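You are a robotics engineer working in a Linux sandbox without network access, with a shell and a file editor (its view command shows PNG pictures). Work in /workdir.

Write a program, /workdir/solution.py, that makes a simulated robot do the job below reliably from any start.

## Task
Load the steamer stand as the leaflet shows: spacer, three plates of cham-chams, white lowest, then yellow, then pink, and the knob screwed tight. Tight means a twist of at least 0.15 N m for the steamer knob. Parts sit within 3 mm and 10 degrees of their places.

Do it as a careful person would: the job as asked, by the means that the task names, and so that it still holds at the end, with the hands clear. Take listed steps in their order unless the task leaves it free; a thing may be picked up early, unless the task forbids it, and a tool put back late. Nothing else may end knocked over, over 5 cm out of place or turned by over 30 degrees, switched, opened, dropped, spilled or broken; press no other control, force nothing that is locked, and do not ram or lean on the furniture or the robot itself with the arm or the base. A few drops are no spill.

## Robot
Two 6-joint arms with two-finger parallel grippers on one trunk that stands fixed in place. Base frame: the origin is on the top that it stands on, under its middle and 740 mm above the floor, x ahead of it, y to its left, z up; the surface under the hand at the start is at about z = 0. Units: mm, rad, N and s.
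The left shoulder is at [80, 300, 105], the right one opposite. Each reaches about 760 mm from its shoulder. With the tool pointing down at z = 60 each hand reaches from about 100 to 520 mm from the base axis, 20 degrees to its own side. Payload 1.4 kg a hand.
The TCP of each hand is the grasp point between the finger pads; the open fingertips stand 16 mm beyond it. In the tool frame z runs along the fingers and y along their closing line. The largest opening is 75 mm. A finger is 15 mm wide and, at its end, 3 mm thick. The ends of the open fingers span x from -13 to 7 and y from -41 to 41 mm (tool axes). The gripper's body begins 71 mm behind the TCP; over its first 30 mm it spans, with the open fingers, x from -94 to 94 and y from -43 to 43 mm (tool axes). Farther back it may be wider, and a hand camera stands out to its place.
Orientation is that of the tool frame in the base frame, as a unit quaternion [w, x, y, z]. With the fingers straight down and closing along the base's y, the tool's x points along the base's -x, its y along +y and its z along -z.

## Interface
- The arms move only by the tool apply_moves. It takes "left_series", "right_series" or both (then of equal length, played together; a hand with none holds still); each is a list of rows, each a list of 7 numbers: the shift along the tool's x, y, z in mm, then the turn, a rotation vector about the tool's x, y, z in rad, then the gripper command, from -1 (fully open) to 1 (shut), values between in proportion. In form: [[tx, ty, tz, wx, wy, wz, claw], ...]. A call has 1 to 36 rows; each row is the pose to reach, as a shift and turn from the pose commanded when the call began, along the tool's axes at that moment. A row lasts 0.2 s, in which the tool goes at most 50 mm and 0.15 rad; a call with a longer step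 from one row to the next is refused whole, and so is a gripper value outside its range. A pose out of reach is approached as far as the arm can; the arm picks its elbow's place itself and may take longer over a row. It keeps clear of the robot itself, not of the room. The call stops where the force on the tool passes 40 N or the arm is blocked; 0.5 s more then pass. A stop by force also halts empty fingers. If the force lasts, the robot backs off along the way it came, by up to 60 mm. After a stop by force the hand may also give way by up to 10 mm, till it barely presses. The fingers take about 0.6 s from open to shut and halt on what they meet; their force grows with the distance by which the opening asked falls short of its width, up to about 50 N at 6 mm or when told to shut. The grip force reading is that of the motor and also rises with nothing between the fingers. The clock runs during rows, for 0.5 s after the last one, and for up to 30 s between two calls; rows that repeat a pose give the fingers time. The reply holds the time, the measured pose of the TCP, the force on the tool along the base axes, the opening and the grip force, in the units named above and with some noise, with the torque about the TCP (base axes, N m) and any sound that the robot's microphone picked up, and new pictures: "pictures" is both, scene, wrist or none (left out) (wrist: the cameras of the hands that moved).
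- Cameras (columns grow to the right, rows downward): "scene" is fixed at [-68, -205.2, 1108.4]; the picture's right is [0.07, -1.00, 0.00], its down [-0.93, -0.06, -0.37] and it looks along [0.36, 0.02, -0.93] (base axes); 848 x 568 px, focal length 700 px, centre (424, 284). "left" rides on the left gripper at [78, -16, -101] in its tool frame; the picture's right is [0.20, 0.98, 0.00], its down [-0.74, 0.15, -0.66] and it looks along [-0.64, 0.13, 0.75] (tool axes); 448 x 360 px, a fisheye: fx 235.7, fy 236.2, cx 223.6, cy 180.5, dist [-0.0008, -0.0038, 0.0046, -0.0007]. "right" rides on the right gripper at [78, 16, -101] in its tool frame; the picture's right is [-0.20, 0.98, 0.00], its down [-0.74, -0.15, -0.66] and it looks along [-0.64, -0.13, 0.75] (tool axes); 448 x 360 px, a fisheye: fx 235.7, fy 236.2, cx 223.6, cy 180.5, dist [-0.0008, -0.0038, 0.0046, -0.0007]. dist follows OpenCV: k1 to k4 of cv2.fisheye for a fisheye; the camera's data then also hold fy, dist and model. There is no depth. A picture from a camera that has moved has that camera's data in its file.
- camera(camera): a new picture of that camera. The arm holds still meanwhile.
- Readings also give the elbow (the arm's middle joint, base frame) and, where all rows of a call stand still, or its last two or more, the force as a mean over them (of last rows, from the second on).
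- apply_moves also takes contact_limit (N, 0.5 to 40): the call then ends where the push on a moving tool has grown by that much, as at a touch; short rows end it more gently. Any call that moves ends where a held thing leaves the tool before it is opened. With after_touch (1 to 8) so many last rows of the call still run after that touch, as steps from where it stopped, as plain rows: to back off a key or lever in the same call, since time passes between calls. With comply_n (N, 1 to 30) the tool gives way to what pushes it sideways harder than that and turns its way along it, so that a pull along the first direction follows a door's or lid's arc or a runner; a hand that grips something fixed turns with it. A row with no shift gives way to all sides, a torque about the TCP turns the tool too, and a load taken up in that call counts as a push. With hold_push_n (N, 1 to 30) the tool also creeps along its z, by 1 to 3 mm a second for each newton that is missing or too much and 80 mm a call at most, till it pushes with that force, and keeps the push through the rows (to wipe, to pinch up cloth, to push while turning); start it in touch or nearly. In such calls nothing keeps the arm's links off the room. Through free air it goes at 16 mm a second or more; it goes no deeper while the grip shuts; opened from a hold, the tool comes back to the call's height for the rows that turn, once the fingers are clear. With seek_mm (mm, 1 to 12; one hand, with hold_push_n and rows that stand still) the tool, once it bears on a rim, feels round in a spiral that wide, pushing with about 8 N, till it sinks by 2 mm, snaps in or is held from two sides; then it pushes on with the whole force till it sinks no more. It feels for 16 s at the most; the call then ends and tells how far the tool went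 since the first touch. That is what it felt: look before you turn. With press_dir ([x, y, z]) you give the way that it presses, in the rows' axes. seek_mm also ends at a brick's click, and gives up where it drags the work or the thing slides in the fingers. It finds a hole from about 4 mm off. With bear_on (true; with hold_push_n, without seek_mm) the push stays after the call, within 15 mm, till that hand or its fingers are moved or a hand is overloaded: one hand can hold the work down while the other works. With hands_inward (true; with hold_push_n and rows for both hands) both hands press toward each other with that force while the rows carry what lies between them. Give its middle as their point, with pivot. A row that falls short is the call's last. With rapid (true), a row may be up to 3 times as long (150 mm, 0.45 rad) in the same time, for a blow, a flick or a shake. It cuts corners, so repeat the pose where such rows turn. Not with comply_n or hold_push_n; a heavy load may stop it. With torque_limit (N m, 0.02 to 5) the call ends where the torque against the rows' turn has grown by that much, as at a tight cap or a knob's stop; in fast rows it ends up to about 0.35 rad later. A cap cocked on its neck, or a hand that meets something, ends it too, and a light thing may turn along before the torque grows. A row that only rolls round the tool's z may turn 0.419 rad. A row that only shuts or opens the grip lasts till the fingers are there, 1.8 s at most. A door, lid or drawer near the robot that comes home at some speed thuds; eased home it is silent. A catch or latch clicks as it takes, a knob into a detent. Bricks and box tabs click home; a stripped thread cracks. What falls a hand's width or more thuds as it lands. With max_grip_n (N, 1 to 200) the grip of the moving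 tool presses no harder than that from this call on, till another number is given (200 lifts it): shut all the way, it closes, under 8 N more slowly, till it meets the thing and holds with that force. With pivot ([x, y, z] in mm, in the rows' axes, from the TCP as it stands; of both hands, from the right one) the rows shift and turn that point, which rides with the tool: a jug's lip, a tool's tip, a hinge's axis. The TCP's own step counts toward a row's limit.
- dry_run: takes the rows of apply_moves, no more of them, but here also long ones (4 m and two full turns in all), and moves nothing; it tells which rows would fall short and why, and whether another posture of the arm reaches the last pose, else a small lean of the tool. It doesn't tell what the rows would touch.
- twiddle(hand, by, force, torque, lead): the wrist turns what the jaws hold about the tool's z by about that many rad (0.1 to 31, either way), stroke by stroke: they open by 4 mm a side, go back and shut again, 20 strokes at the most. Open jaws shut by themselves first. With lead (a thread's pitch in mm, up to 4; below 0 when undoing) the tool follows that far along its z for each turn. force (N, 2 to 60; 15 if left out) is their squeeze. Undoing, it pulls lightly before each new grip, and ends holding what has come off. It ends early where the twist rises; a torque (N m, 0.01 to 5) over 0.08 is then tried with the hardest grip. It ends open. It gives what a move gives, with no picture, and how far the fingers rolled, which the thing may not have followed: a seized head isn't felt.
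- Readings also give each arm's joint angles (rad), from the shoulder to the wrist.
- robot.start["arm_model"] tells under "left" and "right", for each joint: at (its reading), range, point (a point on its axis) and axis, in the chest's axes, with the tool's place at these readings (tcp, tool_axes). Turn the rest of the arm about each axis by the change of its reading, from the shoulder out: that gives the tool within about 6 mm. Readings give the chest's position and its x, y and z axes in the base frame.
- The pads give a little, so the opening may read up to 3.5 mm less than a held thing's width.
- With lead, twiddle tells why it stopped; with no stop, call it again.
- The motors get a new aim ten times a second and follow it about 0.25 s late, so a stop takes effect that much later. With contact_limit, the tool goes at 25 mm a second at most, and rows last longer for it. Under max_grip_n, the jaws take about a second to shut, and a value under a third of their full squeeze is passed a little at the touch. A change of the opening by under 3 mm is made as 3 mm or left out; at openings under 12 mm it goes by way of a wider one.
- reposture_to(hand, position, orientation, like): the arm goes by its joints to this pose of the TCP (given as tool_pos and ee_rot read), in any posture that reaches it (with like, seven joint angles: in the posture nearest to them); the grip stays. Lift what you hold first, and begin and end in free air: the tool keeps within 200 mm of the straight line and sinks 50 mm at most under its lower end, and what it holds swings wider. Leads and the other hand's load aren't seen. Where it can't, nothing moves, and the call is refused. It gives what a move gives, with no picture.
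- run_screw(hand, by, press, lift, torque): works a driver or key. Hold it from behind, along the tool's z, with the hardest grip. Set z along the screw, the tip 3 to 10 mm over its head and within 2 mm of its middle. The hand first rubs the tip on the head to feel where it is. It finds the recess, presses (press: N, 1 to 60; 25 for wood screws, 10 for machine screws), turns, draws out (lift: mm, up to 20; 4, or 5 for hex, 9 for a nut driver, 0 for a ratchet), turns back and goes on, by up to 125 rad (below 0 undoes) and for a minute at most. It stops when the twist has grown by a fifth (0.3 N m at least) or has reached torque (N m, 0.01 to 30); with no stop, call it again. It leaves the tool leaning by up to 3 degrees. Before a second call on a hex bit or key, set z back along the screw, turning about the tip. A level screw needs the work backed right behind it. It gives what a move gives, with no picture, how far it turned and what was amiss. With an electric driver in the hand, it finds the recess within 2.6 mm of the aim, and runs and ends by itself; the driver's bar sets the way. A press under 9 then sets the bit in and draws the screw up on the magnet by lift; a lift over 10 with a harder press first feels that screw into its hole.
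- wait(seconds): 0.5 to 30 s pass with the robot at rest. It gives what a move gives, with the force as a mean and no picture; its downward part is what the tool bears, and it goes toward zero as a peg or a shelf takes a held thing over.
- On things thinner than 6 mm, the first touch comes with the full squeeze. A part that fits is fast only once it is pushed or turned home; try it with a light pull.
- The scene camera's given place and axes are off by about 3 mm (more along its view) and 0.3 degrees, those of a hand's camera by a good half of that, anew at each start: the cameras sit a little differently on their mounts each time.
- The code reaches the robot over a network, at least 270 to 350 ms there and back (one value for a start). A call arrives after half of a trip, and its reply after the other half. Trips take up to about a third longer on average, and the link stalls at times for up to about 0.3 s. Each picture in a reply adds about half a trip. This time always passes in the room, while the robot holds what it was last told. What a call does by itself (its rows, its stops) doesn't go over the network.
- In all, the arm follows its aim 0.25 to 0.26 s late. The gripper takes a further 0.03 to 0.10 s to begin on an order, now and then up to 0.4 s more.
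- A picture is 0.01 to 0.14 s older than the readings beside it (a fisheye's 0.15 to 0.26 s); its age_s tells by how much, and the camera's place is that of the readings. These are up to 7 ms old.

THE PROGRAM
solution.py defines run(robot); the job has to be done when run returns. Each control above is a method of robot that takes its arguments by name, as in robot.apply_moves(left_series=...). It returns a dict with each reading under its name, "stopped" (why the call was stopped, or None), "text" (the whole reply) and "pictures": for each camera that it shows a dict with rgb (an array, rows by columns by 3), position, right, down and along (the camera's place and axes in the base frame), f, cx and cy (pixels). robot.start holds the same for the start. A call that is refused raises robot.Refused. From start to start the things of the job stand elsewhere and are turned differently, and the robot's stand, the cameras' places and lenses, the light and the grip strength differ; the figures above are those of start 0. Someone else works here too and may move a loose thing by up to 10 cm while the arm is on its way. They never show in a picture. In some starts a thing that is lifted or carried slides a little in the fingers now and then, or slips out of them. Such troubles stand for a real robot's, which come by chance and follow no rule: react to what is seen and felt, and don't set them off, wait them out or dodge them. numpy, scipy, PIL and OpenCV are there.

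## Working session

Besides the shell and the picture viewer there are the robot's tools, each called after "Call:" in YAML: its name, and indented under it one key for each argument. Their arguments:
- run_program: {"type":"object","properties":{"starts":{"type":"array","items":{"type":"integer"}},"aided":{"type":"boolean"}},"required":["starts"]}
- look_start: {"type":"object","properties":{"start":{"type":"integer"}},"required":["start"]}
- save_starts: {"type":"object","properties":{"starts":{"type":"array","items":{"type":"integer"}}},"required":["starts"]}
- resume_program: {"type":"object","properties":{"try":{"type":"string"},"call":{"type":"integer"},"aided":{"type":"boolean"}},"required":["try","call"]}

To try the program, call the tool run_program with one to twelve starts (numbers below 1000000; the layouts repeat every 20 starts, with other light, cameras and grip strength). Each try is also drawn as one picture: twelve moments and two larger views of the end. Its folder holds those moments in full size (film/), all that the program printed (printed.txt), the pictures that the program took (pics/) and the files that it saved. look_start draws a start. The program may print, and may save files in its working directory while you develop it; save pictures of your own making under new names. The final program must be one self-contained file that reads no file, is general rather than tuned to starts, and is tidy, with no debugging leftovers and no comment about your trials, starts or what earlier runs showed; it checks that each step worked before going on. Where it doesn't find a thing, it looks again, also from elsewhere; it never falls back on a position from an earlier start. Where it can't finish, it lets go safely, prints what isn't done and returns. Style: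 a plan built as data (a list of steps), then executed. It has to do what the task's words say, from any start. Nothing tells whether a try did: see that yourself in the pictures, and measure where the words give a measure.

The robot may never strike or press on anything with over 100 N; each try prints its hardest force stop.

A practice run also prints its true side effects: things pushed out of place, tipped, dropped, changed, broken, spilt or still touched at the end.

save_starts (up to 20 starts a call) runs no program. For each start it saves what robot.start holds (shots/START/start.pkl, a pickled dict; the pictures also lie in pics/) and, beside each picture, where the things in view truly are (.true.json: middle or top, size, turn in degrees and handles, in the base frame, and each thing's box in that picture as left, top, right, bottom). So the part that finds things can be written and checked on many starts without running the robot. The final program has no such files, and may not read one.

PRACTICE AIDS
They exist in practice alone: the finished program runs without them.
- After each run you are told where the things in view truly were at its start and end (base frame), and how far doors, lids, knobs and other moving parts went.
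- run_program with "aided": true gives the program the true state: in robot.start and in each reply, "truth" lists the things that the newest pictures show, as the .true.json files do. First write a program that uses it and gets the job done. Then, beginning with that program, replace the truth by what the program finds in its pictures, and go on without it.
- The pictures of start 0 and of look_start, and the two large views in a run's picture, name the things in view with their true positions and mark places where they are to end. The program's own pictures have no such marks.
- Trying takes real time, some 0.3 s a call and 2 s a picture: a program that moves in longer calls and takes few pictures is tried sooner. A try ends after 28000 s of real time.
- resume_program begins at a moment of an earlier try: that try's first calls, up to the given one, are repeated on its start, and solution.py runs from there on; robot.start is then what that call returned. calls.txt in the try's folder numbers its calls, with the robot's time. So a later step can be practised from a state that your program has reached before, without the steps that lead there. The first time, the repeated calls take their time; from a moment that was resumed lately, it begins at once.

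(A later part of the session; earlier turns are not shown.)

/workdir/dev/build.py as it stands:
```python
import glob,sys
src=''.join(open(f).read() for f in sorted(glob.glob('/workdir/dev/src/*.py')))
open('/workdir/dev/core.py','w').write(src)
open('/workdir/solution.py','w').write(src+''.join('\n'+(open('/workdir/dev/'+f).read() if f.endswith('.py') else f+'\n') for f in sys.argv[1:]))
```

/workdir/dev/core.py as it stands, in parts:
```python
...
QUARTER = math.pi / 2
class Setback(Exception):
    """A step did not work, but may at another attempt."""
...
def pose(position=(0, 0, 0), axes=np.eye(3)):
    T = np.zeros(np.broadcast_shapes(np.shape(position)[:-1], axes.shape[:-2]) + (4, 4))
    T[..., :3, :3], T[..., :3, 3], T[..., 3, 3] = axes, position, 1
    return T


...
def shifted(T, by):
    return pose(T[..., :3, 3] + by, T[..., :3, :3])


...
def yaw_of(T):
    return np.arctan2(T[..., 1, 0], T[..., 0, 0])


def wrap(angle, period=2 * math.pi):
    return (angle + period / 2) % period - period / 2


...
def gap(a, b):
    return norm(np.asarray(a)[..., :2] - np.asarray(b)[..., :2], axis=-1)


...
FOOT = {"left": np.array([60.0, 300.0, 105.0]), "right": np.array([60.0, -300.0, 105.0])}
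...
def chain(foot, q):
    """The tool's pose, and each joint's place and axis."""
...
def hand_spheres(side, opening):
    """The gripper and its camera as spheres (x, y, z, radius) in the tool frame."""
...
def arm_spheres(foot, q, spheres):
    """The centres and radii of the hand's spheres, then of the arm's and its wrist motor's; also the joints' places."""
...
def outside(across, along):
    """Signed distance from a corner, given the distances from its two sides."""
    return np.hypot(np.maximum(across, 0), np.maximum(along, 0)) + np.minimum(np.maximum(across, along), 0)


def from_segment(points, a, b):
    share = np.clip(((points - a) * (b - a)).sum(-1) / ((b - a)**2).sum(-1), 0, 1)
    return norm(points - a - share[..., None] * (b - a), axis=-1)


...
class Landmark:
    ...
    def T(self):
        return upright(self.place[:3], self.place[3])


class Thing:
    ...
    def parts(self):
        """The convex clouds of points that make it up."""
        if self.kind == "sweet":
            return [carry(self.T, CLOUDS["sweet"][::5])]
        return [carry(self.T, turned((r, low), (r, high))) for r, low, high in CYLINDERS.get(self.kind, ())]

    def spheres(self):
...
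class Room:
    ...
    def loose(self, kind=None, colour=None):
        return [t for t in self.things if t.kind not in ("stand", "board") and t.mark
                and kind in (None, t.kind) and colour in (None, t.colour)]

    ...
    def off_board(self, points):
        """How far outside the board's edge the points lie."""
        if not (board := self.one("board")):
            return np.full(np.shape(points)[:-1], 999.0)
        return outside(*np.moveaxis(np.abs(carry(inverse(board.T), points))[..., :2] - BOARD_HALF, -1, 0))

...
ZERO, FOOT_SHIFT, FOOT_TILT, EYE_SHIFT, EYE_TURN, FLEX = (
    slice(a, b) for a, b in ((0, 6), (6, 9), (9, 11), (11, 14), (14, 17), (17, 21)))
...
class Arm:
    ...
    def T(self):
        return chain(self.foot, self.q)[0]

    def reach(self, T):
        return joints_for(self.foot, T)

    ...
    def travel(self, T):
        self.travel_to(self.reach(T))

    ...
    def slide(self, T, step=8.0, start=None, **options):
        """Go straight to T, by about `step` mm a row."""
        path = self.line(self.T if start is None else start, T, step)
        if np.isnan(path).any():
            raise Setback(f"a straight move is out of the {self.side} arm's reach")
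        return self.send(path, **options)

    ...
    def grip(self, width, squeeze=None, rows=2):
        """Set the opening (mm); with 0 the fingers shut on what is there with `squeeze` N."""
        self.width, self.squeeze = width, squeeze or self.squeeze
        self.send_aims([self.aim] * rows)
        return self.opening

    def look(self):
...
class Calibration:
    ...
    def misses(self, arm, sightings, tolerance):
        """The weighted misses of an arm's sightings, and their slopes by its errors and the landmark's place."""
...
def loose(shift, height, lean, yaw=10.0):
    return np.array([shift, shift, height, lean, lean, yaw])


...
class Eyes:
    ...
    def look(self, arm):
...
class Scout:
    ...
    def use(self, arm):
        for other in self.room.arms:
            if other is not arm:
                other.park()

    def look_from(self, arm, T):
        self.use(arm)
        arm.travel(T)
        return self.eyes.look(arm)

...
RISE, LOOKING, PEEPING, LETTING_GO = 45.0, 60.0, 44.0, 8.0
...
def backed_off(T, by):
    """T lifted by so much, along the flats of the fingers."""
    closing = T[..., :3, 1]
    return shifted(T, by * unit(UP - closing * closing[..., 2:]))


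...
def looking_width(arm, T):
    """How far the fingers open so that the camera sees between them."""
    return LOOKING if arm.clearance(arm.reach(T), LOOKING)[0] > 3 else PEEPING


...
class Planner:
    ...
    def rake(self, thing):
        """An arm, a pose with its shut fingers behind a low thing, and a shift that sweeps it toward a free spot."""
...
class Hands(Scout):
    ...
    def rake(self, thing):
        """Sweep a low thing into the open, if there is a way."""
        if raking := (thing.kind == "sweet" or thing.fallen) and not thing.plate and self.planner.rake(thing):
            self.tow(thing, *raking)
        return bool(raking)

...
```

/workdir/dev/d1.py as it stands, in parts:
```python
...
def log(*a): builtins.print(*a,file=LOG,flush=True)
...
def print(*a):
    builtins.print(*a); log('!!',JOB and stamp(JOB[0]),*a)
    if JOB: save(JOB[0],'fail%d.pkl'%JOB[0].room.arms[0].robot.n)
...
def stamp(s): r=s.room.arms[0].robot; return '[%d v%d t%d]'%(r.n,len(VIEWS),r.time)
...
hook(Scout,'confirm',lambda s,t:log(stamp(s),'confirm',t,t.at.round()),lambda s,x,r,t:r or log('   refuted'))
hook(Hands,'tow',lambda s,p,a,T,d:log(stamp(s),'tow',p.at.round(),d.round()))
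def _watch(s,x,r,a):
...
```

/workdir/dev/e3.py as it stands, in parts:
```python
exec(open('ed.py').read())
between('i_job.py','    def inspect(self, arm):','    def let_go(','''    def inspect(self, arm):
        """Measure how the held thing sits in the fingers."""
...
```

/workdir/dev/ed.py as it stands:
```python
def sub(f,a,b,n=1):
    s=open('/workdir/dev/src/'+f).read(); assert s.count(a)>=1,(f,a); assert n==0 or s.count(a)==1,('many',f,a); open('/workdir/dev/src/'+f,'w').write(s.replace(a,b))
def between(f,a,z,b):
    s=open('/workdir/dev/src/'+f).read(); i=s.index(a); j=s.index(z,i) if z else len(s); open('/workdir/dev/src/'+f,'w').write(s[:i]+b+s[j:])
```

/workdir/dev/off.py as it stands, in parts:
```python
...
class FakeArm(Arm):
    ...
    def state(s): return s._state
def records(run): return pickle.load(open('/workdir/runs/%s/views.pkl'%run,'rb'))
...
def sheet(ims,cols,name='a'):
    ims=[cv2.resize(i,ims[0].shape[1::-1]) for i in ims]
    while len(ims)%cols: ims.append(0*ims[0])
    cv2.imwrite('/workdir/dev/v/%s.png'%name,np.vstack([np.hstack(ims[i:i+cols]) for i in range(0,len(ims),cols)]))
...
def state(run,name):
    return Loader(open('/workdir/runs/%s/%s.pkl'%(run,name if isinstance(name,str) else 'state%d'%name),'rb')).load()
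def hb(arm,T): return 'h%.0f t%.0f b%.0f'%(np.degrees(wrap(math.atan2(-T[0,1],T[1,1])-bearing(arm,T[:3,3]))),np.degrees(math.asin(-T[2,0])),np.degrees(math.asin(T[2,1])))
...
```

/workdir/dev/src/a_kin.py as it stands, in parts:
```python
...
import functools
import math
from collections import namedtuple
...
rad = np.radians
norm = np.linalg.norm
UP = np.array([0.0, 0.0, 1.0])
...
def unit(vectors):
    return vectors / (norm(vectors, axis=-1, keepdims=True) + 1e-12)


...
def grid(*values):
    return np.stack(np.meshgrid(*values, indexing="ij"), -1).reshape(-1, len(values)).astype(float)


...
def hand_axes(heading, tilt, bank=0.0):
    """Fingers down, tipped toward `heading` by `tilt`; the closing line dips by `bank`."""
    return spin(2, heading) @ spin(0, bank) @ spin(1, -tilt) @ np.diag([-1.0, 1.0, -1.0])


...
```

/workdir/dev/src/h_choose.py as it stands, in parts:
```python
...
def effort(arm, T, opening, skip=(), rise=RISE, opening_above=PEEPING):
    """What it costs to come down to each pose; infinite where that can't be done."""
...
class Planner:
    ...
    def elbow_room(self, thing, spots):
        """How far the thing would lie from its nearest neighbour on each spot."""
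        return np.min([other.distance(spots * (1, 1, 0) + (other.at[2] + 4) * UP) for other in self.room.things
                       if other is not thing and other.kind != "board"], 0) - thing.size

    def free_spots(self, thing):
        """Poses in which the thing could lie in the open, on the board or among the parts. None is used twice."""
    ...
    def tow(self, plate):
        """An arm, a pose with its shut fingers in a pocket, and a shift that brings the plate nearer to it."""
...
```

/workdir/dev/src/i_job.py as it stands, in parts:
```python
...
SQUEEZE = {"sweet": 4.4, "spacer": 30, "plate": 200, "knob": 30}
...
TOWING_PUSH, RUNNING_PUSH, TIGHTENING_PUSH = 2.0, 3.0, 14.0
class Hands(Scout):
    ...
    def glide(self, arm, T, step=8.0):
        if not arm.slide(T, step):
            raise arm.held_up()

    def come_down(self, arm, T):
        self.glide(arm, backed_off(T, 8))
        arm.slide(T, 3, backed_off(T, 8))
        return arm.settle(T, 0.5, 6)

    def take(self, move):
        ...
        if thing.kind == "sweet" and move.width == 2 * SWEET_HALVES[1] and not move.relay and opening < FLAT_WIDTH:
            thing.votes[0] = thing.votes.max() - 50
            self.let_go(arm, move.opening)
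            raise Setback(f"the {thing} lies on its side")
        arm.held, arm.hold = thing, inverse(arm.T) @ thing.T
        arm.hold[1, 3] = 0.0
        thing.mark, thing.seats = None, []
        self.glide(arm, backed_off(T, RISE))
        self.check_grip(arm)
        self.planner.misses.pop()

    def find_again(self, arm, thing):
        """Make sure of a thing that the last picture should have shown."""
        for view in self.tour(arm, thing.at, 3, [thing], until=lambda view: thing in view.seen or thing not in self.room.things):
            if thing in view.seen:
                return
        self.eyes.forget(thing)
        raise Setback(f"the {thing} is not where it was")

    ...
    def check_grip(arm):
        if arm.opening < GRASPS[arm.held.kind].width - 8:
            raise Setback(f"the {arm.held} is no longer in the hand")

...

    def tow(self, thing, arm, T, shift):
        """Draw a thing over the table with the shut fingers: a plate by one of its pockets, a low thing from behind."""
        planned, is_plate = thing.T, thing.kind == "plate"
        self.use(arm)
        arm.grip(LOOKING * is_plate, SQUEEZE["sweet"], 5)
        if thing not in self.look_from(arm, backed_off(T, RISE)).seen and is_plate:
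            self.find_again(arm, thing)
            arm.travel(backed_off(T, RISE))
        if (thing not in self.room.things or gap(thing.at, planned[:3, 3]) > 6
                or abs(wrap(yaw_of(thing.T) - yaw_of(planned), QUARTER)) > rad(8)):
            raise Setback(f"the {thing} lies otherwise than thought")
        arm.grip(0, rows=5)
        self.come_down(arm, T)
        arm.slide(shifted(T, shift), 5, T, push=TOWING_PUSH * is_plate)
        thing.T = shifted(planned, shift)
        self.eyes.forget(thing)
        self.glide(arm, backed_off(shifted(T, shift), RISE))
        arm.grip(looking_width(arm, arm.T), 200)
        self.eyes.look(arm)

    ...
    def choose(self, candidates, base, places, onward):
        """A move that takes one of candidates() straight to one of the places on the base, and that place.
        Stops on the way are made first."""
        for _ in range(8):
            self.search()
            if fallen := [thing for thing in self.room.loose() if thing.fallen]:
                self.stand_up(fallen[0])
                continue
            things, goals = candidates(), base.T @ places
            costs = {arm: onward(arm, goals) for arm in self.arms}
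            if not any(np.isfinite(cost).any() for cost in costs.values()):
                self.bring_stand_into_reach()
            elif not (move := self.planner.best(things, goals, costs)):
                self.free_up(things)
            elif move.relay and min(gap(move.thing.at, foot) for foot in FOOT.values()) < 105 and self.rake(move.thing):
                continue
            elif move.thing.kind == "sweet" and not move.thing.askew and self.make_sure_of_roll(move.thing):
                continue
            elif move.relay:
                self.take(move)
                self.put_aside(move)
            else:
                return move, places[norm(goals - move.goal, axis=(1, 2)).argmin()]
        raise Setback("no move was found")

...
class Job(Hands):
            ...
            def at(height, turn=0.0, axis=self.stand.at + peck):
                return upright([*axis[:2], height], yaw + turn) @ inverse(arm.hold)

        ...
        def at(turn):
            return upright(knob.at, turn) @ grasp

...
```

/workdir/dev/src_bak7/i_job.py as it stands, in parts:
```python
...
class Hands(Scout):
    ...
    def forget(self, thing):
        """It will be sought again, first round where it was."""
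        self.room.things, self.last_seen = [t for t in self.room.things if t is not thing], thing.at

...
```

```bash
cd /workdir/dev; cat > t137.py <<'EOF'
exec(open('off.py').read())
R=records('057_start59')
for i in range(100,108): print(i,R[i]['tag'],[ (t['centre'],t['yaw'],t.get('tilt')) for t in R[i]['truth'] if 'yellow' in t['name'] and t['centre'][2]<60],[(k,c,T[:3,3].round(),np.degrees(yaw_of(T)).round()) for k,c,T,s in R[i]['things'] if c=='yellow' and s is None])
ims=[]
for i in range(100,108):
    im=R[i]['pic']['rgb'][...,::-1].copy(); cv2.putText(im,str(i),(3,14),0,.5,(0,255,255),1); ims.append(im)
sheet(ims,4)
EOF
python3 t137.py; cat src/g_survey.py
```

```text
100 look_back/fill [([142.0, 334.0, 10.0], -72.0, 0)] [('sweet', 'yellow', array([142., 334.,  10.]), np.float64(-72.0))]
101 tow/g [([142.0, 334.0, 10.0], -72.0, 0)] [('sweet', 'yellow', array([142., 334.,  10.]), np.float64(-72.0))]
102 tow/g [([146.0, 331.0, 10.0], -80.0, 0)] []
103 take/g [([146.0, 331.0, 10.0], -80.0, 0)] [('sweet', 'yellow', array([146., 331.,  10.]), np.float64(-80.0))]
104 follow_hunch/search [] []
105 follow_hunch/search [] []
106 search/recover [] []
107 search/recover [] []


# ---------------------------------------------------------------- looking round

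def bearing(arm, point):
    return math.atan2(point[1] - FOOT[arm.side][1], point[0] - FOOT[arm.side][0])


def vantages(arm, point, distances, skip=()):
    """Clear poses that show `point` past the fingertips: also their joints, lines of sight and how good they are."""
    heading, tilt, distance = grid(rad(np.arange(-105, 106, 15)), rad(np.arange(-10, 51, 10)), distances).T
    axes, eye = hand_axes(heading + bearing(arm, point), tilt), arm.eye[:3, 3]
    sight = axes @ unit(80 * UP - eye)
    T = pose(point - sight * distance[:, None] - axes @ eye, axes)
    q = arm.reach(T)
    line = point - (sight * distance[:, None])[:, None] * np.linspace(0.2, 0.9, 24)[:, None]
    past = np.min([t.distance(line).min(1) for t in arm.room.things if t not in (*skip, arm.held)] + [0 * distance + 25], 0)
    good = (arm.leeway(q) > 0.02) & (arm.travel_clearance(q) > TRAVEL_GAP + 4) & (sight[:, 2] < -0.45) & (past > 8)
    worth = past / 25 - distance / 500 - 3 * np.maximum(sight[:, 2] + 0.7, 0)
    return T[good], q[good], sight[good], worth[good]


def lookouts(arm):
    """Clear poses all over the arm's side of the table, and their joints."""
    swing, out, heading, tilt, height = grid(rad(np.arange(-100, 101, 20)), (190, 270, 350, 420),
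                                             rad([-90, -45, 0, 45, 90]), rad([8, 20, 32]), (150, 205)).T
    T = pose(FOOT[arm.side] * (1, 1, 0) + out[:, None] * flat(swing) + np.outer(height, UP),
             hand_axes(swing + heading, tilt))
    q = arm.reach(T)
    good = (arm.leeway(q) > 0.02) & (arm.travel_clearance(q) > TRAVEL_GAP + 5)
    return T[good], q[good]


def coverage(arm, T, spots):
    """How well the camera shows each spot on the table, from 0 to 1, with the tool at T."""
    rays = carry(inverse(T), spots) - arm.eye[:3, 3]
    distance, height = norm(rays, axis=-1), (T @ arm.eye)[..., 2, 3:]
    ahead, aside = np.arctan2(-rays[..., 0], rays[..., 2]), np.abs(rays[..., 1]) / distance
    return np.clip((480 - distance) / 120, 0, 1) * (ahead > 0.03) * (ahead < 0.66) * (aside < 0.66) * (
        height > 0.55 * distance)


class Scout:
    """Takes the hands' cameras to where there is something to see."""

    SPOTS = grid(np.arange(50, 640, 25), np.arange(-750, 900, 25), [0])

    def __init__(self, room, eyes):
        self.room, self.eyes, self.tried, self.views = room, eyes, [], []

    @property
    def arms(self):
        """The arms that have been calibrated; both while neither is."""
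        return [arm for arm in self.room.arms if self.eyes.practice[arm] >= 2] or self.room.arms

    def use(self, arm):
        for other in self.room.arms:
            if other is not arm:
                other.park()

    def look_from(self, arm, T):
        self.use(arm)
        arm.travel(T)
        return self.eyes.look(arm)

    def sweep(self, arms, interest, done, laps):
        """Look from one place after another, each the best for the spots not yet seen, until done()."""
        visited, views = [], []
        for _ in range(laps):
            unseen = interest * (np.min([gap(self.SPOTS, FOOT[arm.side]) for arm in arms], 0) < 720)
            while not done():
                if closer := self.follow_hunch(arms):
                    views += closer
                    continue
                offers = []
                for arm in arms:
                    T, q = lookouts(arm)
                    gain = coverage(arm, T, self.SPOTS) @ (unseen * (self.SPOTS[:, 1] < self.room.left_wall + 300))
                    for earlier in visited:
                        gain *= norm(difference(T, earlier) * (1, 1, 1, 100, 100, 100), axis=1) > 75
                    worth = gain * (gain > 5) / (900 + norm((q - arm.q) * JOINT_REACH, axis=1) + 1200 * arm.parked)
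                    offers += [(worth.max(), arm, T[worth.argmax()])] if worth.any() else []
                if not offers:
                    break
                _, arm, T = max(offers, key=lambda offer: offer[0])
                visited.append(T)
                try:
                    views.append(self.look_from(arm, T))
                    unseen = unseen * (1 - coverage(arm, T, self.SPOTS))
                except Setback:
                    continue
        return views

    def follow_hunch(self, arms):
        """Take a closer look at something that may be a missing thing."""
        while self.eyes.hunches:
            hunch = min(self.eyes.hunches, key=lambda hunch: min(
                (gap(hunch.at, thing.at) for thing in self.eyes.gone[-2:] if thing.part == hunch.kind), default=0))
            self.eyes.hunches.remove(hunch)
            if (any(kind == hunch.kind for kind, _ in self.eyes.missing()) and self.eyes.may_lie_at(hunch.kind, hunch.at)
                    and all(gap(hunch.at, at) > 40 for at in self.tried)):
                self.tried.append(hunch.at)
                may_have_fallen = hunch.kind in PIECES and self.eyes.anywhere
                for arm in sorted(arms, key=lambda arm: gap(hunch.at, FOOT[arm.side]) + 200 * arm.parked):
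                    if views := self.tour(arm, hunch.at * (1, 1, 0) + 12 * UP, 3 if may_have_fallen else 1):
                        if may_have_fallen:
                            self.eyes.settle_lie(hunch, views)
                        return views
        return []

    def tour(self, arm, point, count, skip=(), distances=(200, 250, 300, 360), liking=None, until=None):
        """Look at a point from as many directions, as different as the arm can make them."""
        T, q, sight, worth = vantages(arm, point, distances, skip)
        worth, novelty, views = worth + (liking(sight) if liking else 0), np.full(len(T), 9.0), []
        for _ in range(min(count, len(T))):
            k = (worth + novelty - norm((q - arm.q) * JOINT_REACH, axis=1) / 3000).argmax()
            novelty = np.minimum(novelty, norm(sight - sight[k], axis=1) + 0.15 * norm(q - q[k], axis=1))
            try:
                views.append(self.look_from(arm, T[k]))
            except Setback:
                worth[k] = -99
            if until and views and until(views[-1]):
                break
        return views

    def find_discs(self):
        """Find the stand and the plates from high up."""
        self.views += self.sweep(self.room.arms, self.interest(), lambda: not self.eyes.missing(), 3)
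        self.require_all()
        self.room.heights = np.minimum(self.room.heights, Room.CLUTTER)

    def calibrate(self):
        """Let each arm look at the nearest of them from all sides."""
        for arm in self.room.arms:
            self.find_discs()
            near = sorted(self.room.things, key=lambda thing: gap(thing.at, FOOT[arm.side]))
            for thing, count in zip(near, (2, 2) if gap(near[1].at, FOOT[arm.side]) < 600 else (3,)):
                self.views += self.tour(arm, thing.at, count, [thing])

    def find_small_things(self):
        """Look over the table round the stand, map it, and find everything else in those pictures."""
        self.find_discs()
        eyes, stand = self.eyes, self.room.one("stand")
        near = (gap(self.SPOTS, stand.at) < 500) & (self.SPOTS[:, 1] < stand.at[1] + 250)
        self.views += self.sweep(self.arms, 1.0 * near, lambda: False, 1)
        self.find_discs()
        views, eyes.sought = [view for view in self.views if view.arm in self.arms], list(FITS)
        eyes.chart(views)
        for view in views[::-1]:
            view.update()
            eyes.discover(view)
        for view in views:
            view.update()
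            eyes.follow(view, [thing for thing in self.room.loose() if thing.kind != "plate" and thing not in view.seen])
        eyes.chart(views)
        self.search()

    def interest(self):
        """How much each spot is worth a look: most round where something was last seen."""
        last = [gap(self.SPOTS, thing.at) < 150 for thing in self.eyes.gone[-2:]]
        return 0.3 + 3.0 * np.any(last, 0) if last else np.ones(len(self.SPOTS))

    def search(self):
        """Find whatever is missing. One sighting is not trusted alone."""
        for _ in range(8):
            self.tried = []
            if self.eyes.missing():
                self.sweep(self.arms, self.interest(), lambda: not self.eyes.missing(), 3)
            doubtful = [thing for thing in self.room.loose() if thing.plain_sights < 2 and thing.kind not in DISCS]
            if not [thing for thing in doubtful if not self.confirm(thing)]:
                break
        self.require_all()

    def confirm(self, thing):
        """Look closely at a thing, if a hand can get there, and forget it unless it shows plainly."""
        views = []
        for arm in sorted(self.arms, key=lambda arm: gap(thing.at, FOOT[arm.side]) + 150 * arm.parked):
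            if thing.plain_sights < 2 and thing in self.room.things and len(views) < 3:
                views += self.tour(arm, thing.at, 3, [thing], (170, 210, 260, 320),
                                   until=lambda view: thing.plain_sights >= 2 or thing not in self.room.things)
        if views and thing.plain_sights < 2 and sum(thing in view.seen for view in views) < 2:
            self.eyes.forget(thing)
        thing.plain_sights = 2
        return thing in self.room.things

    def require_all(self):
        if missing := self.eyes.missing():
            raise Stuck("cannot find the " + ", ".join(str(Thing(kind, None, colour)) for kind, colour in missing))

    def make_sure_of_roll(self, thing):
        """Look at a cham-cham from the sides, from where its likeliest two rolls differ most in width."""
        def liking(sight):
            across = unit(np.cross(sight, thing.T[:3, 0])) @ thing.T[:3, :3]
            first, second = ((across @ spin(0, roll) @ CLOUDS["sweet"].T).max(1) for roll in ROLLS[np.argsort(-thing.votes)[:2]])
            return 0.6 * np.abs(first - second) - 1.5 * (sight @ thing.T[:3, 0])**2

        roll = thing.roll
        for turn in range(3):
            if thing.askew or thing.roll_is_sure or thing not in self.room.things:
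                break
            arms = sorted(self.arms, key=lambda arm: gap(thing.at, FOOT[arm.side]) + 150 * arm.parked)
            self.tour(arms[turn // 2 % len(arms)], thing.at, 1, [thing], (160, 200, 250), liking)
        return thing.roll != roll or thing.askew or thing not in self.room.things
```

View /workdir/dev/v/a.png

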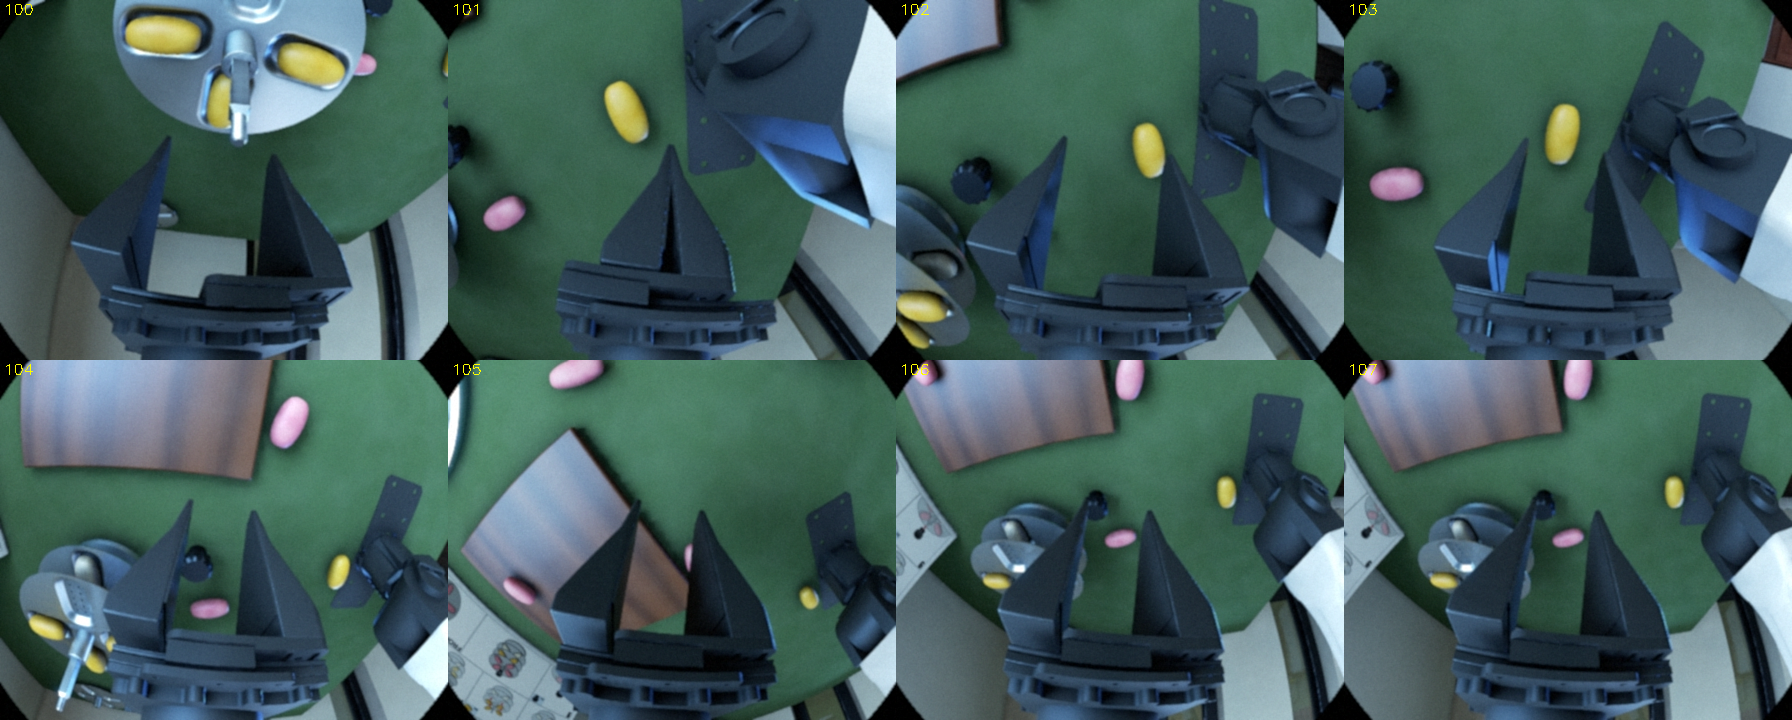

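```bash
cd /workdir/dev; cat > t138.py <<'EOF'
exec(open('off.py').read())
def terms(a,q,opening=1):
    q=np.atleast_2d(q); spheres=hand_spheres(a.side,opening)
    points, radii, places = arm_spheres(pose(FOOT[a.side]), q - a.errors[ZERO], spheres)
    hand, sizes = points[:, :len(spheres)], spheres[:, 3] - 12 * (spheres[:, 0] > 25)
    x,y,z=np.moveaxis(np.abs(hand-FOOT[a.side]*(1,1,0)),-1,0)
    G=[from_segment(hand, places[:, 1:2], places[:, 2:3]) - sizes - 45, outside(np.hypot(x, y) - 45, z - 150)-sizes-5, outside(outside(x - 36, y - 100), z - 20)-sizes-5]
    return ' '.join('%s %.0f@%s'%(n,g[0].min(),spheres[g[0].argmin(),:3].round()) for n,g in zip(('upper','post','plate'),G))
if __name__=='__main__':
    import glob
    for f in sorted(glob.glob('../runs/05[5-7]_*/state*.pkl')+glob.glob('../runs/05[5-7]_*/fail*.pkl')):
        run,name=f.split('/')[-2:]
        if name not in('state7.pkl','fail483.pkl','state12.pkl') and not (name.startswith('fail') and run[:3] in('055','056') and run[-1]=='9'): continue
        job=state(run,name[:-4])
        for a in job.room.arms:
            for q in a.barred: print(run,name,a.side,a.errors[FOOT_SHIFT].round(),chain(a.foot,q)[0][:3,3].round(),hb(a,chain(a.foot,q)[0]),terms(a,q))
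EOF
python3 t138.py | awk '!s[$1 $7 $8 $9 $10 $11 $12 $13]++' | head -30; grep -h "tow \[14" ../runs/05[5-7]*/log.txt; for r in ../runs/05[5-7]_start*9; do echo $r; grep -A3 "tow \[14" $r/log.txt | cut -c1-170; done
```

```text
055_start9 fail357.pkl left [ 3.  2. -2.] [232. 229.  31.] h22 t35 b0 upper 29@[  85.  -17. -109.] post 34@[  85.  -17. -109.] plate 36@[  85.  -17. -109.]
055_start9 fail357.pkl left [ 3.  2. -2.] [169. 288. 122.] h-69 t-18 b0 upper 39@[ -8. -28. -72.] post 42@[ -5. -13. -42.] plate 110@[-6. -2. 14.]
055_start9 fail357.pkl left [ 3.  2. -2.] [218. 229.  29.] h34 t35 b0 upper 44@[ -8.  28. -72.] post 53@[ -44.    0. -166.] plate 34@[  85.  -17. -109.]
055_start9 fail357.pkl left [ 3.  2. -2.] [219. 229.  29.] h34 t35 b0 upper 44@[ -8.  28. -72.] post 53@[ -44.    0. -166.] plate 34@[  85.  -17. -109.]
055_start9 fail357.pkl left [ 3.  2. -2.] [219. 228.  28.] h34 t35 b0 upper 45@[ -8.  28. -72.] post 53@[ -44.    0. -166.] plate 33@[  85.  -17. -109.]
055_start9 fail91.pkl left [ 3.  3. -0.] [232. 230.  34.] h22 t35 b0 upper 29@[  85.  -17. -109.] post 34@[  85.  -17. -109.] plate 37@[  85.  -17. -109.]
056_start39 fail134.pkl left [15. -1. -4.] [113. 199.  34.] h26 t12 b-0 upper 14@[ -8.  28. -72.] post 13@[  85.  -17. -109.] plate 5@[ 6.  2. 14.]
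056_start59 fail285.pkl left [16. -0. -5.] [146. 315.  18.] h-25 t-14 b-24 upper 10@[  85.  -17. -109.] post 17@[  85.  -17. -109.] plate 31@[ 6. -2. 14.]
057_start39 state12.pkl left [16. -2. -4.] [162. 204.  68.] h-69 t39 b-1 upper 20@[ -8. -28. -72.] post 31@[ -8. -28. -72.] plate 65@[ 6. -2. 14.]
057_start39 state12.pkl left [16. -2. -4.] [127. 354.  29.] h21 t-0 b24 upper 9@[ -8.  28. -72.] post 16@[  85.  -17. -109.] plate 11@[ 6.  2. 14.]
057_start39 state12.pkl left [16. -2. -4.] [128. 354.  29.] h21 t-0 b24 upper 9@[ -8.  28. -72.] post 16@[  85.  -17. -109.] plate 11@[ 6.  2. 14.]
057_start59 fail483.pkl left [16. -0. -5.] [160. 204.  71.] h-67 t39 b-1 upper 20@[ -8. -28. -72.] post 30@[ -8. -28. -72.] plate 66@[ 6. -2. 14.]
057_start59 fail483.pkl left [16. -0. -5.] [121. 355.  27.] h33 t-15 b12 upper 10@[  85.  -17. -109.] post 11@[  85.  -17. -109.] plate 4@[ 6.  2. 14.]
057_start59 fail483.pkl left [16. -0. -5.] [122. 356.  26.] h33 t-15 b12 upper 10@[  85.  -17. -109.] post 11@[  85.  -17. -109.] plate 4@[ 6.  2. 14.]
057_start59 fail483.pkl left [16. -0. -5.] [121. 356.  24.] h33 t-15 b12 upper 9@[  85.  -17. -109.] post 11@[  85.  -17. -109.] plate 4@[ 6.  2. 14.]
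057_start99 state12.pkl left [15. -1. -5.] [160. 203.  68.] h-67 t39 b-0 upper 19@[ -8. -28. -72.] post 30@[ -8. -28. -72.] plate 64@[ 6. -2. 14.]
057_start99 state12.pkl left [15. -1. -5.] [121. 355.  24.] h33 t-15 b12 upper 9@[  85.  -17. -109.] post 11@[  85.  -17. -109.] plate 3@[ 6.  2. 14.]
057_start99 state12.pkl left [15. -1. -5.] [121. 356.  24.] h33 t-15 b12 upper 9@[  85.  -17. -109.] post 11@[  85.  -17. -109.] plate 4@[ 6.  2. 14.]
057_start99 state7.pkl left [15. -1. -5.] [161. 203.  68.] h-67 t39 b-0 upper 19@[ -8. -28. -72.] post 30@[ -8. -28. -72.] plate 64@[ 6. -2. 14.]
[44 v18 t147] tow [142. 334.  10.] [ -4. -70.  -0.]
[79 v30 t238] tow [142. 334.  10.] [ -4. -70.  -0.]
[69 v26 t197] tow [142. 333.  10.] [ -4. -70.  -0.]
[405 v87 t962] tow [142. 333.  10.] [ 47. -52.  -0.]
[419 v89 t991] tow [141. 333.  10.] [ 47. -52.  -0.]
[460 v101 t1108] tow [142. 334.  10.] [ 57. -41.  -0.]
[510 v96 t1137] tow [143. 335.  10.] [70.  3. -0.]
[442 v98 t1032] tow [142. 333.  10.] [ 57. -41.  -0.]
../runs/055_start19
[44 v18 t147] tow [142. 334.  10.] [ -4. -70.  -0.]
../runs/055_start9
../runs/056_start39
[79 v30 t238] tow [142. 334.  10.] [ -4. -70.  -0.]
   [81] the left forearm leant on something, up to 27 N stops so far: 1 stopped in row 19 (left hand): the arm was blocked; the commanded pose is now the measured one
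!! [82 v30 t261] the left arm did not get through: stopped in row 19 (left hand): the arm was blocked; the commanded pose is now the measured one
[84 v30 t264] take left spacer at [157. 203.  -0.]  h-77 t35 b0 -> [156. 182.   0.] h-54 t35 b0 w18 cost 0.2 RELAY
../runs/056_start59
[69 v26 t197] tow [142. 333.  10.] [ -4. -70.  -0.]
   down [0.3 0.  0. ]
   [78] left hand out of reach, approached as far as the arm can: row 11 (row 11: the arm would meet the robot's body; short by 3.0 mm and 0.0 rad)
[82 v28 t239] confirm yellow cham-cham [138. 287.  10.]
../runs/057_start29
../runs/057_start39
[405 v87 t962] tow [142. 333.  10.] [ 47. -52.  -0.]
   [411] left hand out of reach, approached as far as the arm can: row 2 (row 2: the arm would meet the robot's body; short by 6.0 mm and 0.0 rad)
   [413] left hand out of reach, approached as far as the arm can: row 1 (row 1: the arm would meet the robot's body; short by 12.0 mm and 0.0 rad)
   down [-3.   2.1 -9.7]
--
[419 v89 t991] tow [141. 333.  10.] [ 47. -52.  -0.]
   down [ 0.4 -0.3 -0.1]
[430 v91 t1018] confirm yellow cham-cham [181. 300.  10.]
[430 v91 t1018] take left yellow cham-cham at [181. 300.  10.] [0. 0. 0. 0.] h95 t-0 b8 -> [388. 334.  88.] h-98 t-0 b8 w24 cost 0.9
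../runs/057_start59
[460 v101 t1108] tow [142. 334.  10.] [ 57. -41.  -0.]
   [466] left hand out of reach, approached as far as the arm can: row 2 (row 2: the arm would meet the robot's body; short by 5.0 mm and 0.0 rad)
   [468] left hand out of reach, approached as far as the arm can: row 1 (row 1: the arm would meet the robot's body; short by 7.0 mm and 0.0 rad)
   down [-2.3  0.7 -6.1]
../runs/057_start79
[510 v96 t1137] tow [143. 335.  10.] [70.  3. -0.]
   down [-0.1  0.2 -0.1]
[525 v98 t1168] confirm yellow cham-cham [202. 331.  10.]
[539 v105 t1192] take left yellow cham-cham at [202. 331.  10.] [  0.  -3.  -5. -99.] h72 t-0 b8 -> [389. 333.  88.] h-98 t-0 b8 w24 cost 0.4
../runs/057_start99
[442 v98 t1032] tow [142. 333.  10.] [ 57. -41.  -0.]
   [448] left hand out of reach, approached as far as the arm can: row 3 (row 3: the arm would meet the robot's body; short by 4.0 mm and 0.0 rad)
   [450] left hand out of reach, approached as far as the arm can: row 1 (row 1: the arm would meet the robot's body; short by 5.0 mm and 0.0 rad)
   down [-2.   0.5 -3.9]
```

```bash
cd /workdir/dev; cat > t139.py <<'EOF'
exec(open('t138.py').read().split("if __name__")[0])
import time
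for run in ('057_start59','057_start79'):
    job=state(run,6); room=job.room; P=job.planner
    y=min(room.loose('sweet'),key=lambda t:gap(t.at,(142,334,0))); 
    _c=cheapest; seen=[]
    def cheapest(o): seen[:]=o; return _c(o)
    t0=time.time(); r=P.rake(y); print(run,y.at,time.time()-t0)
    for c,a,T,s in sorted(seen,key=lambda o:o[0])[:14]:
        if np.isfinite(c): print('  %.1f'%c,a.side,s.round(),T[:3,3].round(),hb(a,T),terms(a,a.reach(T)),'|',terms(a,a.reach(shifted(T,s)))[:9])
    cheapest=_c
EOF
python3 t139.py
```

```text
057_start59 [142.41 333.66  10.2 ] 0.9859819412231445
  6.8 left [ 57. -41.  -0.] [119. 357.  20.] h31 t-15 b12 upper 7@[  85.  -17. -109.] post 9@[  85.  -17. -109.] plate 2@[ 6.  2. 14.] | upper 28@
  7.0 left [ 47. -52.  -0.] [125. 357.  20.] h19 t-0 b24 upper 9@[ -8.  28. -72.] post 13@[  85.  -17. -109.] plate 8@[ 6.  2. 14.] | upper 26@
  8.1 left [11. 69. -0.] [143. 294.  19.] h-56 t-29 b-12 upper 9@[  85.  -17. -109.] post 15@[ 6. -2. 14.] plate 24@[ 6. -2. 14.] | upper 17@
  8.7 left [  6. -70.  -0.] [141. 376.  20.] h-58 t-0 b-24 upper 32@[ -8. -28. -72.] post 46@[ -8. -28. -72.] plate 26@[ 3. -5. -8.] | upper 2@[
  8.8 left [-8. 70. -0.] [150. 304.  20.] h-32 t-0 b-24 upper 7@[ -8. -28. -72.] post 21@[  85.  -17. -109.] plate 38@[ 6. -2. 14.] | upper 29@
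  9.1 left [40. 57. -0.] [134. 304.  18.] h-93 t-12 b-36 upper 4@[ -8. -28. -72.] post 5@[-6. -2. 14.] plate 14@[-6. -2. 14.] | upper 34@
  9.2 left [24. 66. -0.] [137. 297.  19.] h-58 t-29 b-12 upper 6@[  85.  -17. -109.] post 9@[ 6. -2. 14.] plate 18@[ 6. -2. 14.] | upper 23@
057_start79 [142.59 334.83  10.14] 0.9790797233581543
  6.9 left [ 56. -42.  -0.] [120. 358.  20.] h31 t-15 b12 upper 7@[  85.  -17. -109.] post 9@[  85.  -17. -109.] plate 2@[ 6.  2. 14.] | upper 28@
  7.0 left [ 46. -53.  -0.] [125. 358.  20.] h18 t-0 b24 upper 9@[ -8.  28. -72.] post 13@[  85.  -17. -109.] plate 8@[ 6.  2. 14.] | upper 26@
  8.0 left [11. 69. -0.] [143. 295.  19.] h-57 t-29 b-12 upper 10@[  85.  -17. -109.] post 16@[ 6. -2. 14.] plate 25@[ 6. -2. 14.] | upper 17@
  8.7 left [  6. -70.  -0.] [141. 377.  20.] h-58 t-0 b-24 upper 32@[ -8. -28. -72.] post 46@[ -8. -28. -72.] plate 26@[ 3. -5. -8.] | upper 2@[
  8.7 left [-8. 70. -0.] [150. 305.  20.] h-33 t-0 b-24 upper 8@[ -8. -28. -72.] post 21@[  85.  -17. -109.] plate 38@[ 6. -2. 14.] | upper 29@
  9.1 left [24. 66. -0.] [138. 298.  19.] h-59 t-29 b-12 upper 7@[  85.  -17. -109.] post 10@[ 6. -2. 14.] plate 19@[ 6. -2. 14.] | upper 23@
  9.1 left [41. 57. -0.] [134. 306.  18.] h-94 t-12 b-36 upper 3@[ -8. -28. -72.] post 5@[-6. -2. 14.] plate 14@[-6. -2. 14.] | upper 34@
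```

```bash
cd /workdir/dev; python3 - <<'EOF'
exec(open('ed.py').read())
between('h_choose.py','    def rake(self, thing):','    def tow(self, plate)','''    def rake(self, thing):
        """An arm, a pose with a finger behind a low thing, a shift that sweeps it toward a free spot, and the opening."""
        room, ways, offers = self.room, [], []
        axes = hand_axes(*rad(grid(np.arange(0, 360, 15), (-30, -15, 0, 15, 30, 45), (-36, -24, -12, -4, 0, 4, 12, 24, 36))).T)
        for to_spot in sorted((np.unique(self.free_spots(thing)[:, :3, 3], axis=0) - thing.at) * (1, 1, 0), key=norm):
            way, length = unit(to_spot), min(norm(to_spot), 60)
            path = thing.at + np.linspace(0.3, 1, 6)[:, None] * length * way
            if (norm(to_spot) > 220 or any(way @ other > 0.985 for other in ways) or self.elbow_room(thing, path).min() < 12 - thing.size
                    or (room.off_board(path).min() < 14 and not thing.bed)):
                continue
            ways.append(way)
            back, facing = ((thing.at - thing.parts()[0]) @ way).max(), unit(axes[:, :, 1] * (1, 1, 0)) @ way
            for arm, (opening, slack) in itertools.product(self.scout.arms, ((0, 13), (45, 5), (70, 5))):
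                tip = 16 * axes[:, :, 2] - opening / 2 * np.sign(facing)[:, None] * axes[:, :, 1]
                T = pose((thing.at - (back + slack) * way) * (1, 1, 0) + (thing.bed + 6) * UP - tip, axes)
                shift, width = (length + slack) * way, max(opening, 1)
                cost = (4 + opening / 4) * (1 - np.abs(facing)) + 3 * abs(thing.T[:3, 0] @ way) + norm(to_spot) / 40
                cost += effort(arm, T, width, opening_above=width) + 0.5 * arm.parked
                for share in (0, 0.5, 1):
                    alive = np.isfinite(cost)
                    there = shifted(T[alive], share * shift)
                    cost[alive] += effort(arm, there, width, [thing], opening_above=width) / 2
                offers.append((cost.min(), arm, T[cost.argmin()], shift, opening))
        return cheapest(offers)

''')
EOF
head -22 src/a_kin.py; grep -n "def cheapest" -A5 src/*.py; sed -i 's/^import math/import itertools\nimport math/' src/a_kin.py; python3 build.py; sed -i 's/for c,a,T,s in sorted/for c,a,T,s,o in sorted/; s/a.side,s.round()/a.side,o,s.round()/; s/terms(a,a.reach(T))/terms(a,a.reach(T),max(o,1))/; s/shifted(T,s)))/shifted(T,s)),max(o,1))/' t139.py; python3 t139.py
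```

```text
import contextlib
import copy
import functools
import math
from collections import namedtuple

import cv2
import numpy as np
from scipy import ndimage
from scipy.sparse.csgraph import dijkstra
from scipy.spatial.transform import Rotation

rad = np.radians
norm = np.linalg.norm
UP = np.array([0.0, 0.0, 1.0])
QUARTER = math.pi / 2


class Setback(Exception):
    """A step did not work, but may at another attempt."""


src/a_kin.py:27:def cheapest(offers):
src/a_kin.py-28-    """Of tuples that begin with their cost, the rest of the best feasible one."""
src/a_kin.py-29-    return min((offer for offer in offers if np.isfinite(offer[0])), key=lambda offer: offer[0], default=[0])[1:]
src/a_kin.py-30-
src/a_kin.py-31-
src/a_kin.py-32-# ---------------------------------------------------------------- poses (most take arrays of them)
057_start59 [142.41 333.66  10.2 ] 4.135211944580078
  6.2 left 45 [ 62. -20.  -0.] [145. 339.  20.] h50 t-15 b4 upper 14@[ -8.  28. -72.] post 18@[ 6. 24. 14.] plate 6@[ 3. 27. -8.] | upper 50@
  7.0 left 45 [ 53. -38.  -0.] [145. 347.  20.] h46 t-15 b4 upper 17@[  85.  -17. -109.] post 19@[  85.  -17. -109.] plate 7@[ 3. 27. -8.] | upper 39@
  7.4 left 0 [73.  5. -0.] [122. 336.  20.] h60 t-14 b24 upper 3@[ -8.  28. -72.] post 7@[ 6.  2. 14.] plate 2@[-40.   7. -18.] | upper 61@
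  7.6 left 0 [ 49. -55.  -0.] [125. 357.  21.] h19 t-0 b24 upper 9@[ -8.  28. -72.] post 13@[  85.  -17. -109.] plate 8@[ 6.  2. 14.] | upper 28@
  7.8 left 70 [ 62. -20.  -0.] [155. 336.  24.] h54 t-15 b-4 upper 13@[  85.  -17. -109.] post 11@[  85.  -17. -109.] plate 3@[ 3. 39. -8.] | upper 47@
  7.9 left 0 [ 59. -43.  -0.] [119. 357.  21.] h31 t-15 b12 upper 7@[  85.  -17. -109.] post 9@[  85.  -17. -109.] plate 2@[ 6.  2. 14.] | upper 30@
  8.4 left 45 [ 43. -49.  -0.] [148. 352.  20.] h45 t-15 b4 upper 19@[  85.  -17. -109.] post 21@[  85.  -17. -109.] plate 9@[ 3. 27. -8.] | upper 31@
  8.6 left 0 [-8. 73. -0.] [153. 291.  19.] h50 t-0 b36 upper 21@[ -8.  28. -72.] post 24@[ 6.  2. 14.] plate 32@[ 6.  2. 14.] | upper 15@
  8.6 left 0 [12. 72. -0.] [143. 294.  20.] h-56 t-29 b-12 upper 9@[  85.  -17. -109.] post 15@[ 6. -2. 14.] plate 24@[ 6. -2. 14.] | upper 18@
  8.7 left 70 [ 53. -38.  -0.] [155. 344.  24.] h50 t-15 b-4 upper 11@[  85.  -17. -109.] post 11@[  85.  -17. -109.] plate 3@[ 3. 39. -8.] | upper 37@
  8.7 left 70 [ 43. -49.  -0.] [156. 336.  20.] h39 t-0 b4 upper 10@[ -8.  28. -72.] post 14@[  85.  -17. -109.] plate 12@[ 3. 39. -8.] | upper 28@
  9.5 left 0 [  7. -73.  -0.] [142. 378.  19.] h-59 t-0 b-36 upper 48@[ -8. -28. -72.] post 54@[ 6. -2. 14.] plate 25@[ 6. -2. 14.] | upper 13@
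  9.7 left 0 [25. 69. -0.] [138. 296.  19.] h-72 t-27 b-24 upper 11@[ -8. -28. -72.] post 10@[ 6. -2. 14.] plate 19@[ 6. -2. 14.] | upper 27@
  10.2 left 0 [42. 60. -0.] [134. 304.  19.] h-93 t-12 b-36 upper 3@[ -8. -28. -72.] post 5@[-6. -2. 14.] plate 14@[-6. -2. 14.] | upper 35@
057_start79 [142.59 334.83  10.14] 4.17927098274231
  6.1 left 45 [ 61. -21.  -0.] [145. 340.  20.] h50 t-15 b4 upper 15@[ -8.  28. -72.] post 18@[ 6. 24. 14.] plate 6@[ 3. 27. -8.] | upper 50@
  7.0 left 45 [ 52. -39.  -0.] [146. 348.  20.] h46 t-15 b4 upper 17@[  85.  -17. -109.] post 18@[  85.  -17. -109.] plate 7@[ 3. 27. -8.] | upper 38@
  7.3 left 0 [73.  4. -0.] [122. 338.  20.] h59 t-14 b24 upper 3@[ -8.  28. -72.] post 8@[ 6.  2. 14.] plate 2@[-40.   7. -18.] | upper 61@
  7.5 left 0 [ 48. -55.  -0.] [125. 358.  21.] h18 t-0 b24 upper 9@[ -8.  28. -72.] post 13@[  85.  -17. -109.] plate 8@[ 6.  2. 14.] | upper 28@
  7.7 left 70 [ 61. -21.  -0.] [155. 338.  24.] h53 t-15 b-4 upper 13@[  85.  -17. -109.] post 11@[  85.  -17. -109.] plate 3@[ 3. 39. -8.] | upper 47@
  7.9 left 0 [ 58. -44.  -0.] [120. 358.  21.] h31 t-15 b12 upper 7@[  85.  -17. -109.] post 9@[  85.  -17. -109.] plate 2@[ 6.  2. 14.] | upper 29@
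  8.5 left 45 [ 43. -49.  -0.] [149. 353.  20.] h44 t-15 b4 upper 19@[  85.  -17. -109.] post 21@[  85.  -17. -109.] plate 9@[ 3. 27. -8.] | upper 31@
  8.5 left 0 [12. 72. -0.] [143. 295.  20.] h-57 t-29 b-12 upper 10@[  85.  -17. -109.] post 16@[ 6. -2. 14.] plate 25@[ 6. -2. 14.] | upper 18@
  8.6 left 70 [ 43. -49.  -0.] [156. 337.  20.] h39 t-0 b4 upper 11@[ -8.  28. -72.] post 13@[  85.  -17. -109.] plate 12@[ 3. 39. -8.] | upper 28@
  8.6 left 0 [-9. 73. -0.] [153. 293.  19.] h50 t-0 b36 upper 21@[ -8.  28. -72.] post 24@[ 6.  2. 14.] plate 33@[ 6.  2. 14.] | upper 14@
  8.7 left 70 [ 52. -39.  -0.] [156. 345.  24.] h50 t-15 b-4 upper 11@[  85.  -17. -109.] post 11@[  85.  -17. -109.] plate 3@[ 3. 39. -8.] | upper 37@
  9.5 left 0 [  6. -73.  -0.] [139. 380.  19.] h-45 t-0 b-36 upper 46@[ -8. -28. -72.] post 53@[ 6. -2. 14.] plate 21@[ 3. -5. -8.] | upper 1@[
  9.7 left 0 [25. 69. -0.] [139. 297.  19.] h-73 t-27 b-24 upper 11@[ -8. -28. -72.] post 10@[ 6. -2. 14.] plate 19@[ 6. -2. 14.] | upper 27@
  10.2 left 0 [42. 59. -0.] [134. 306.  19.] h-94 t-12 b-36 upper 3@[ -8. -28. -72.] post 5@[-6. -2. 14.] plate 14@[-6. -2. 14.] | upper 35@
```

```bash
cd /workdir/dev; python3 - <<'EOF'
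exec(open('ed.py').read())
between('i_job.py','    def tow(self, thing, arm, T, shift):','    def rake(self, thing)','''    def tow(self, thing, arm, T, shift, opening=0):
        """Draw a thing over the table with a fingertip: a plate by one of its pockets, a low thing from behind."""
        planned, is_plate = thing.T, thing.kind == "plate"
        self.use(arm)
        arm.grip(LOOKING if is_plate else opening, SQUEEZE["sweet"], 5)
        if thing not in self.look_from(arm, backed_off(T, RISE)).seen and is_plate:
            self.find_again(arm, thing)
            arm.travel(backed_off(T, RISE))
        if (thing not in self.room.things or gap(thing.at, planned[:3, 3]) > 6
                or abs(wrap(yaw_of(thing.T) - yaw_of(planned), QUARTER)) > rad(8)):
            raise Setback(f"the {thing} lies otherwise than thought")
        arm.grip(opening, rows=5)
        if not is_plate:
            T = shifted(T, (thing.at - planned[:3, 3]) * (1, 1, 0))
        T = shifted(T, -self.come_down(arm, T))
        arm.slide(shifted(T, shift), 5, T, push=TOWING_PUSH * is_plate)
        thing.T = shifted(planned, shift)
        self.eyes.forget(thing)
        self.glide(arm, backed_off(shifted(T, shift), RISE))
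        arm.grip(looking_width(arm, arm.T), 200)
        self.eyes.look(arm)

''')
sub('i_job.py','''        if not is_plate:
            T = shifted(T, (thing.at - planned[:3, 3]) * (1, 1, 0))
        T = shifted(T, -self.come_down(arm, T))
''','''        T = shifted(T, thing.at - planned[:3, 3])
        T = shifted(T, -self.come_down(arm, T))
''')
sub('i_job.py','''            elif move.relay and min(gap(move.thing.at, foot) for foot in FOOT.values()) < 105 and self.rake(move.thing):''','''            elif (move.relay or move.cost > 2.5) and gap(move.thing.at, list(FOOT.values())).min() < 105 and self.rake(move.thing):''')
sub('i_job.py','''        self.check_grip(arm)
        self.planner.misses.pop()''','''        self.planner.misses.pop()''')
s=open('d1.py').read().replace("lambda s,p,a,T,d:log(stamp(s),'tow',p.at.round(),d.round())","lambda s,p,a,T,d,o=0:log(stamp(s),'tow',p.at.round(),d.round(),o)"); open('d1.py','w').write(s)
EOF
python3 build.py dbg.py d1.py "ATTEMPTS=10"; grep -n "foot in FOOT.values()" src/*.py
```

```text
src/b_room.py:146:        by_a_foot = np.min([gap(self.SPOTS, foot) for foot in FOOT.values()], 0) < 130
src/f_find.py:287:        return (min(gap(point, foot) for foot in FOOT.values()) < 780 and point[0] > 0
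src/h_choose.py:189:        free &= np.min([gap(spots, foot) for foot in FOOT.values()], 0) > size + 120
src/i_job.py:211:            if thing.kind == "plate" and min(gap(thing.at, foot) for foot in FOOT.values()) > 550:
```

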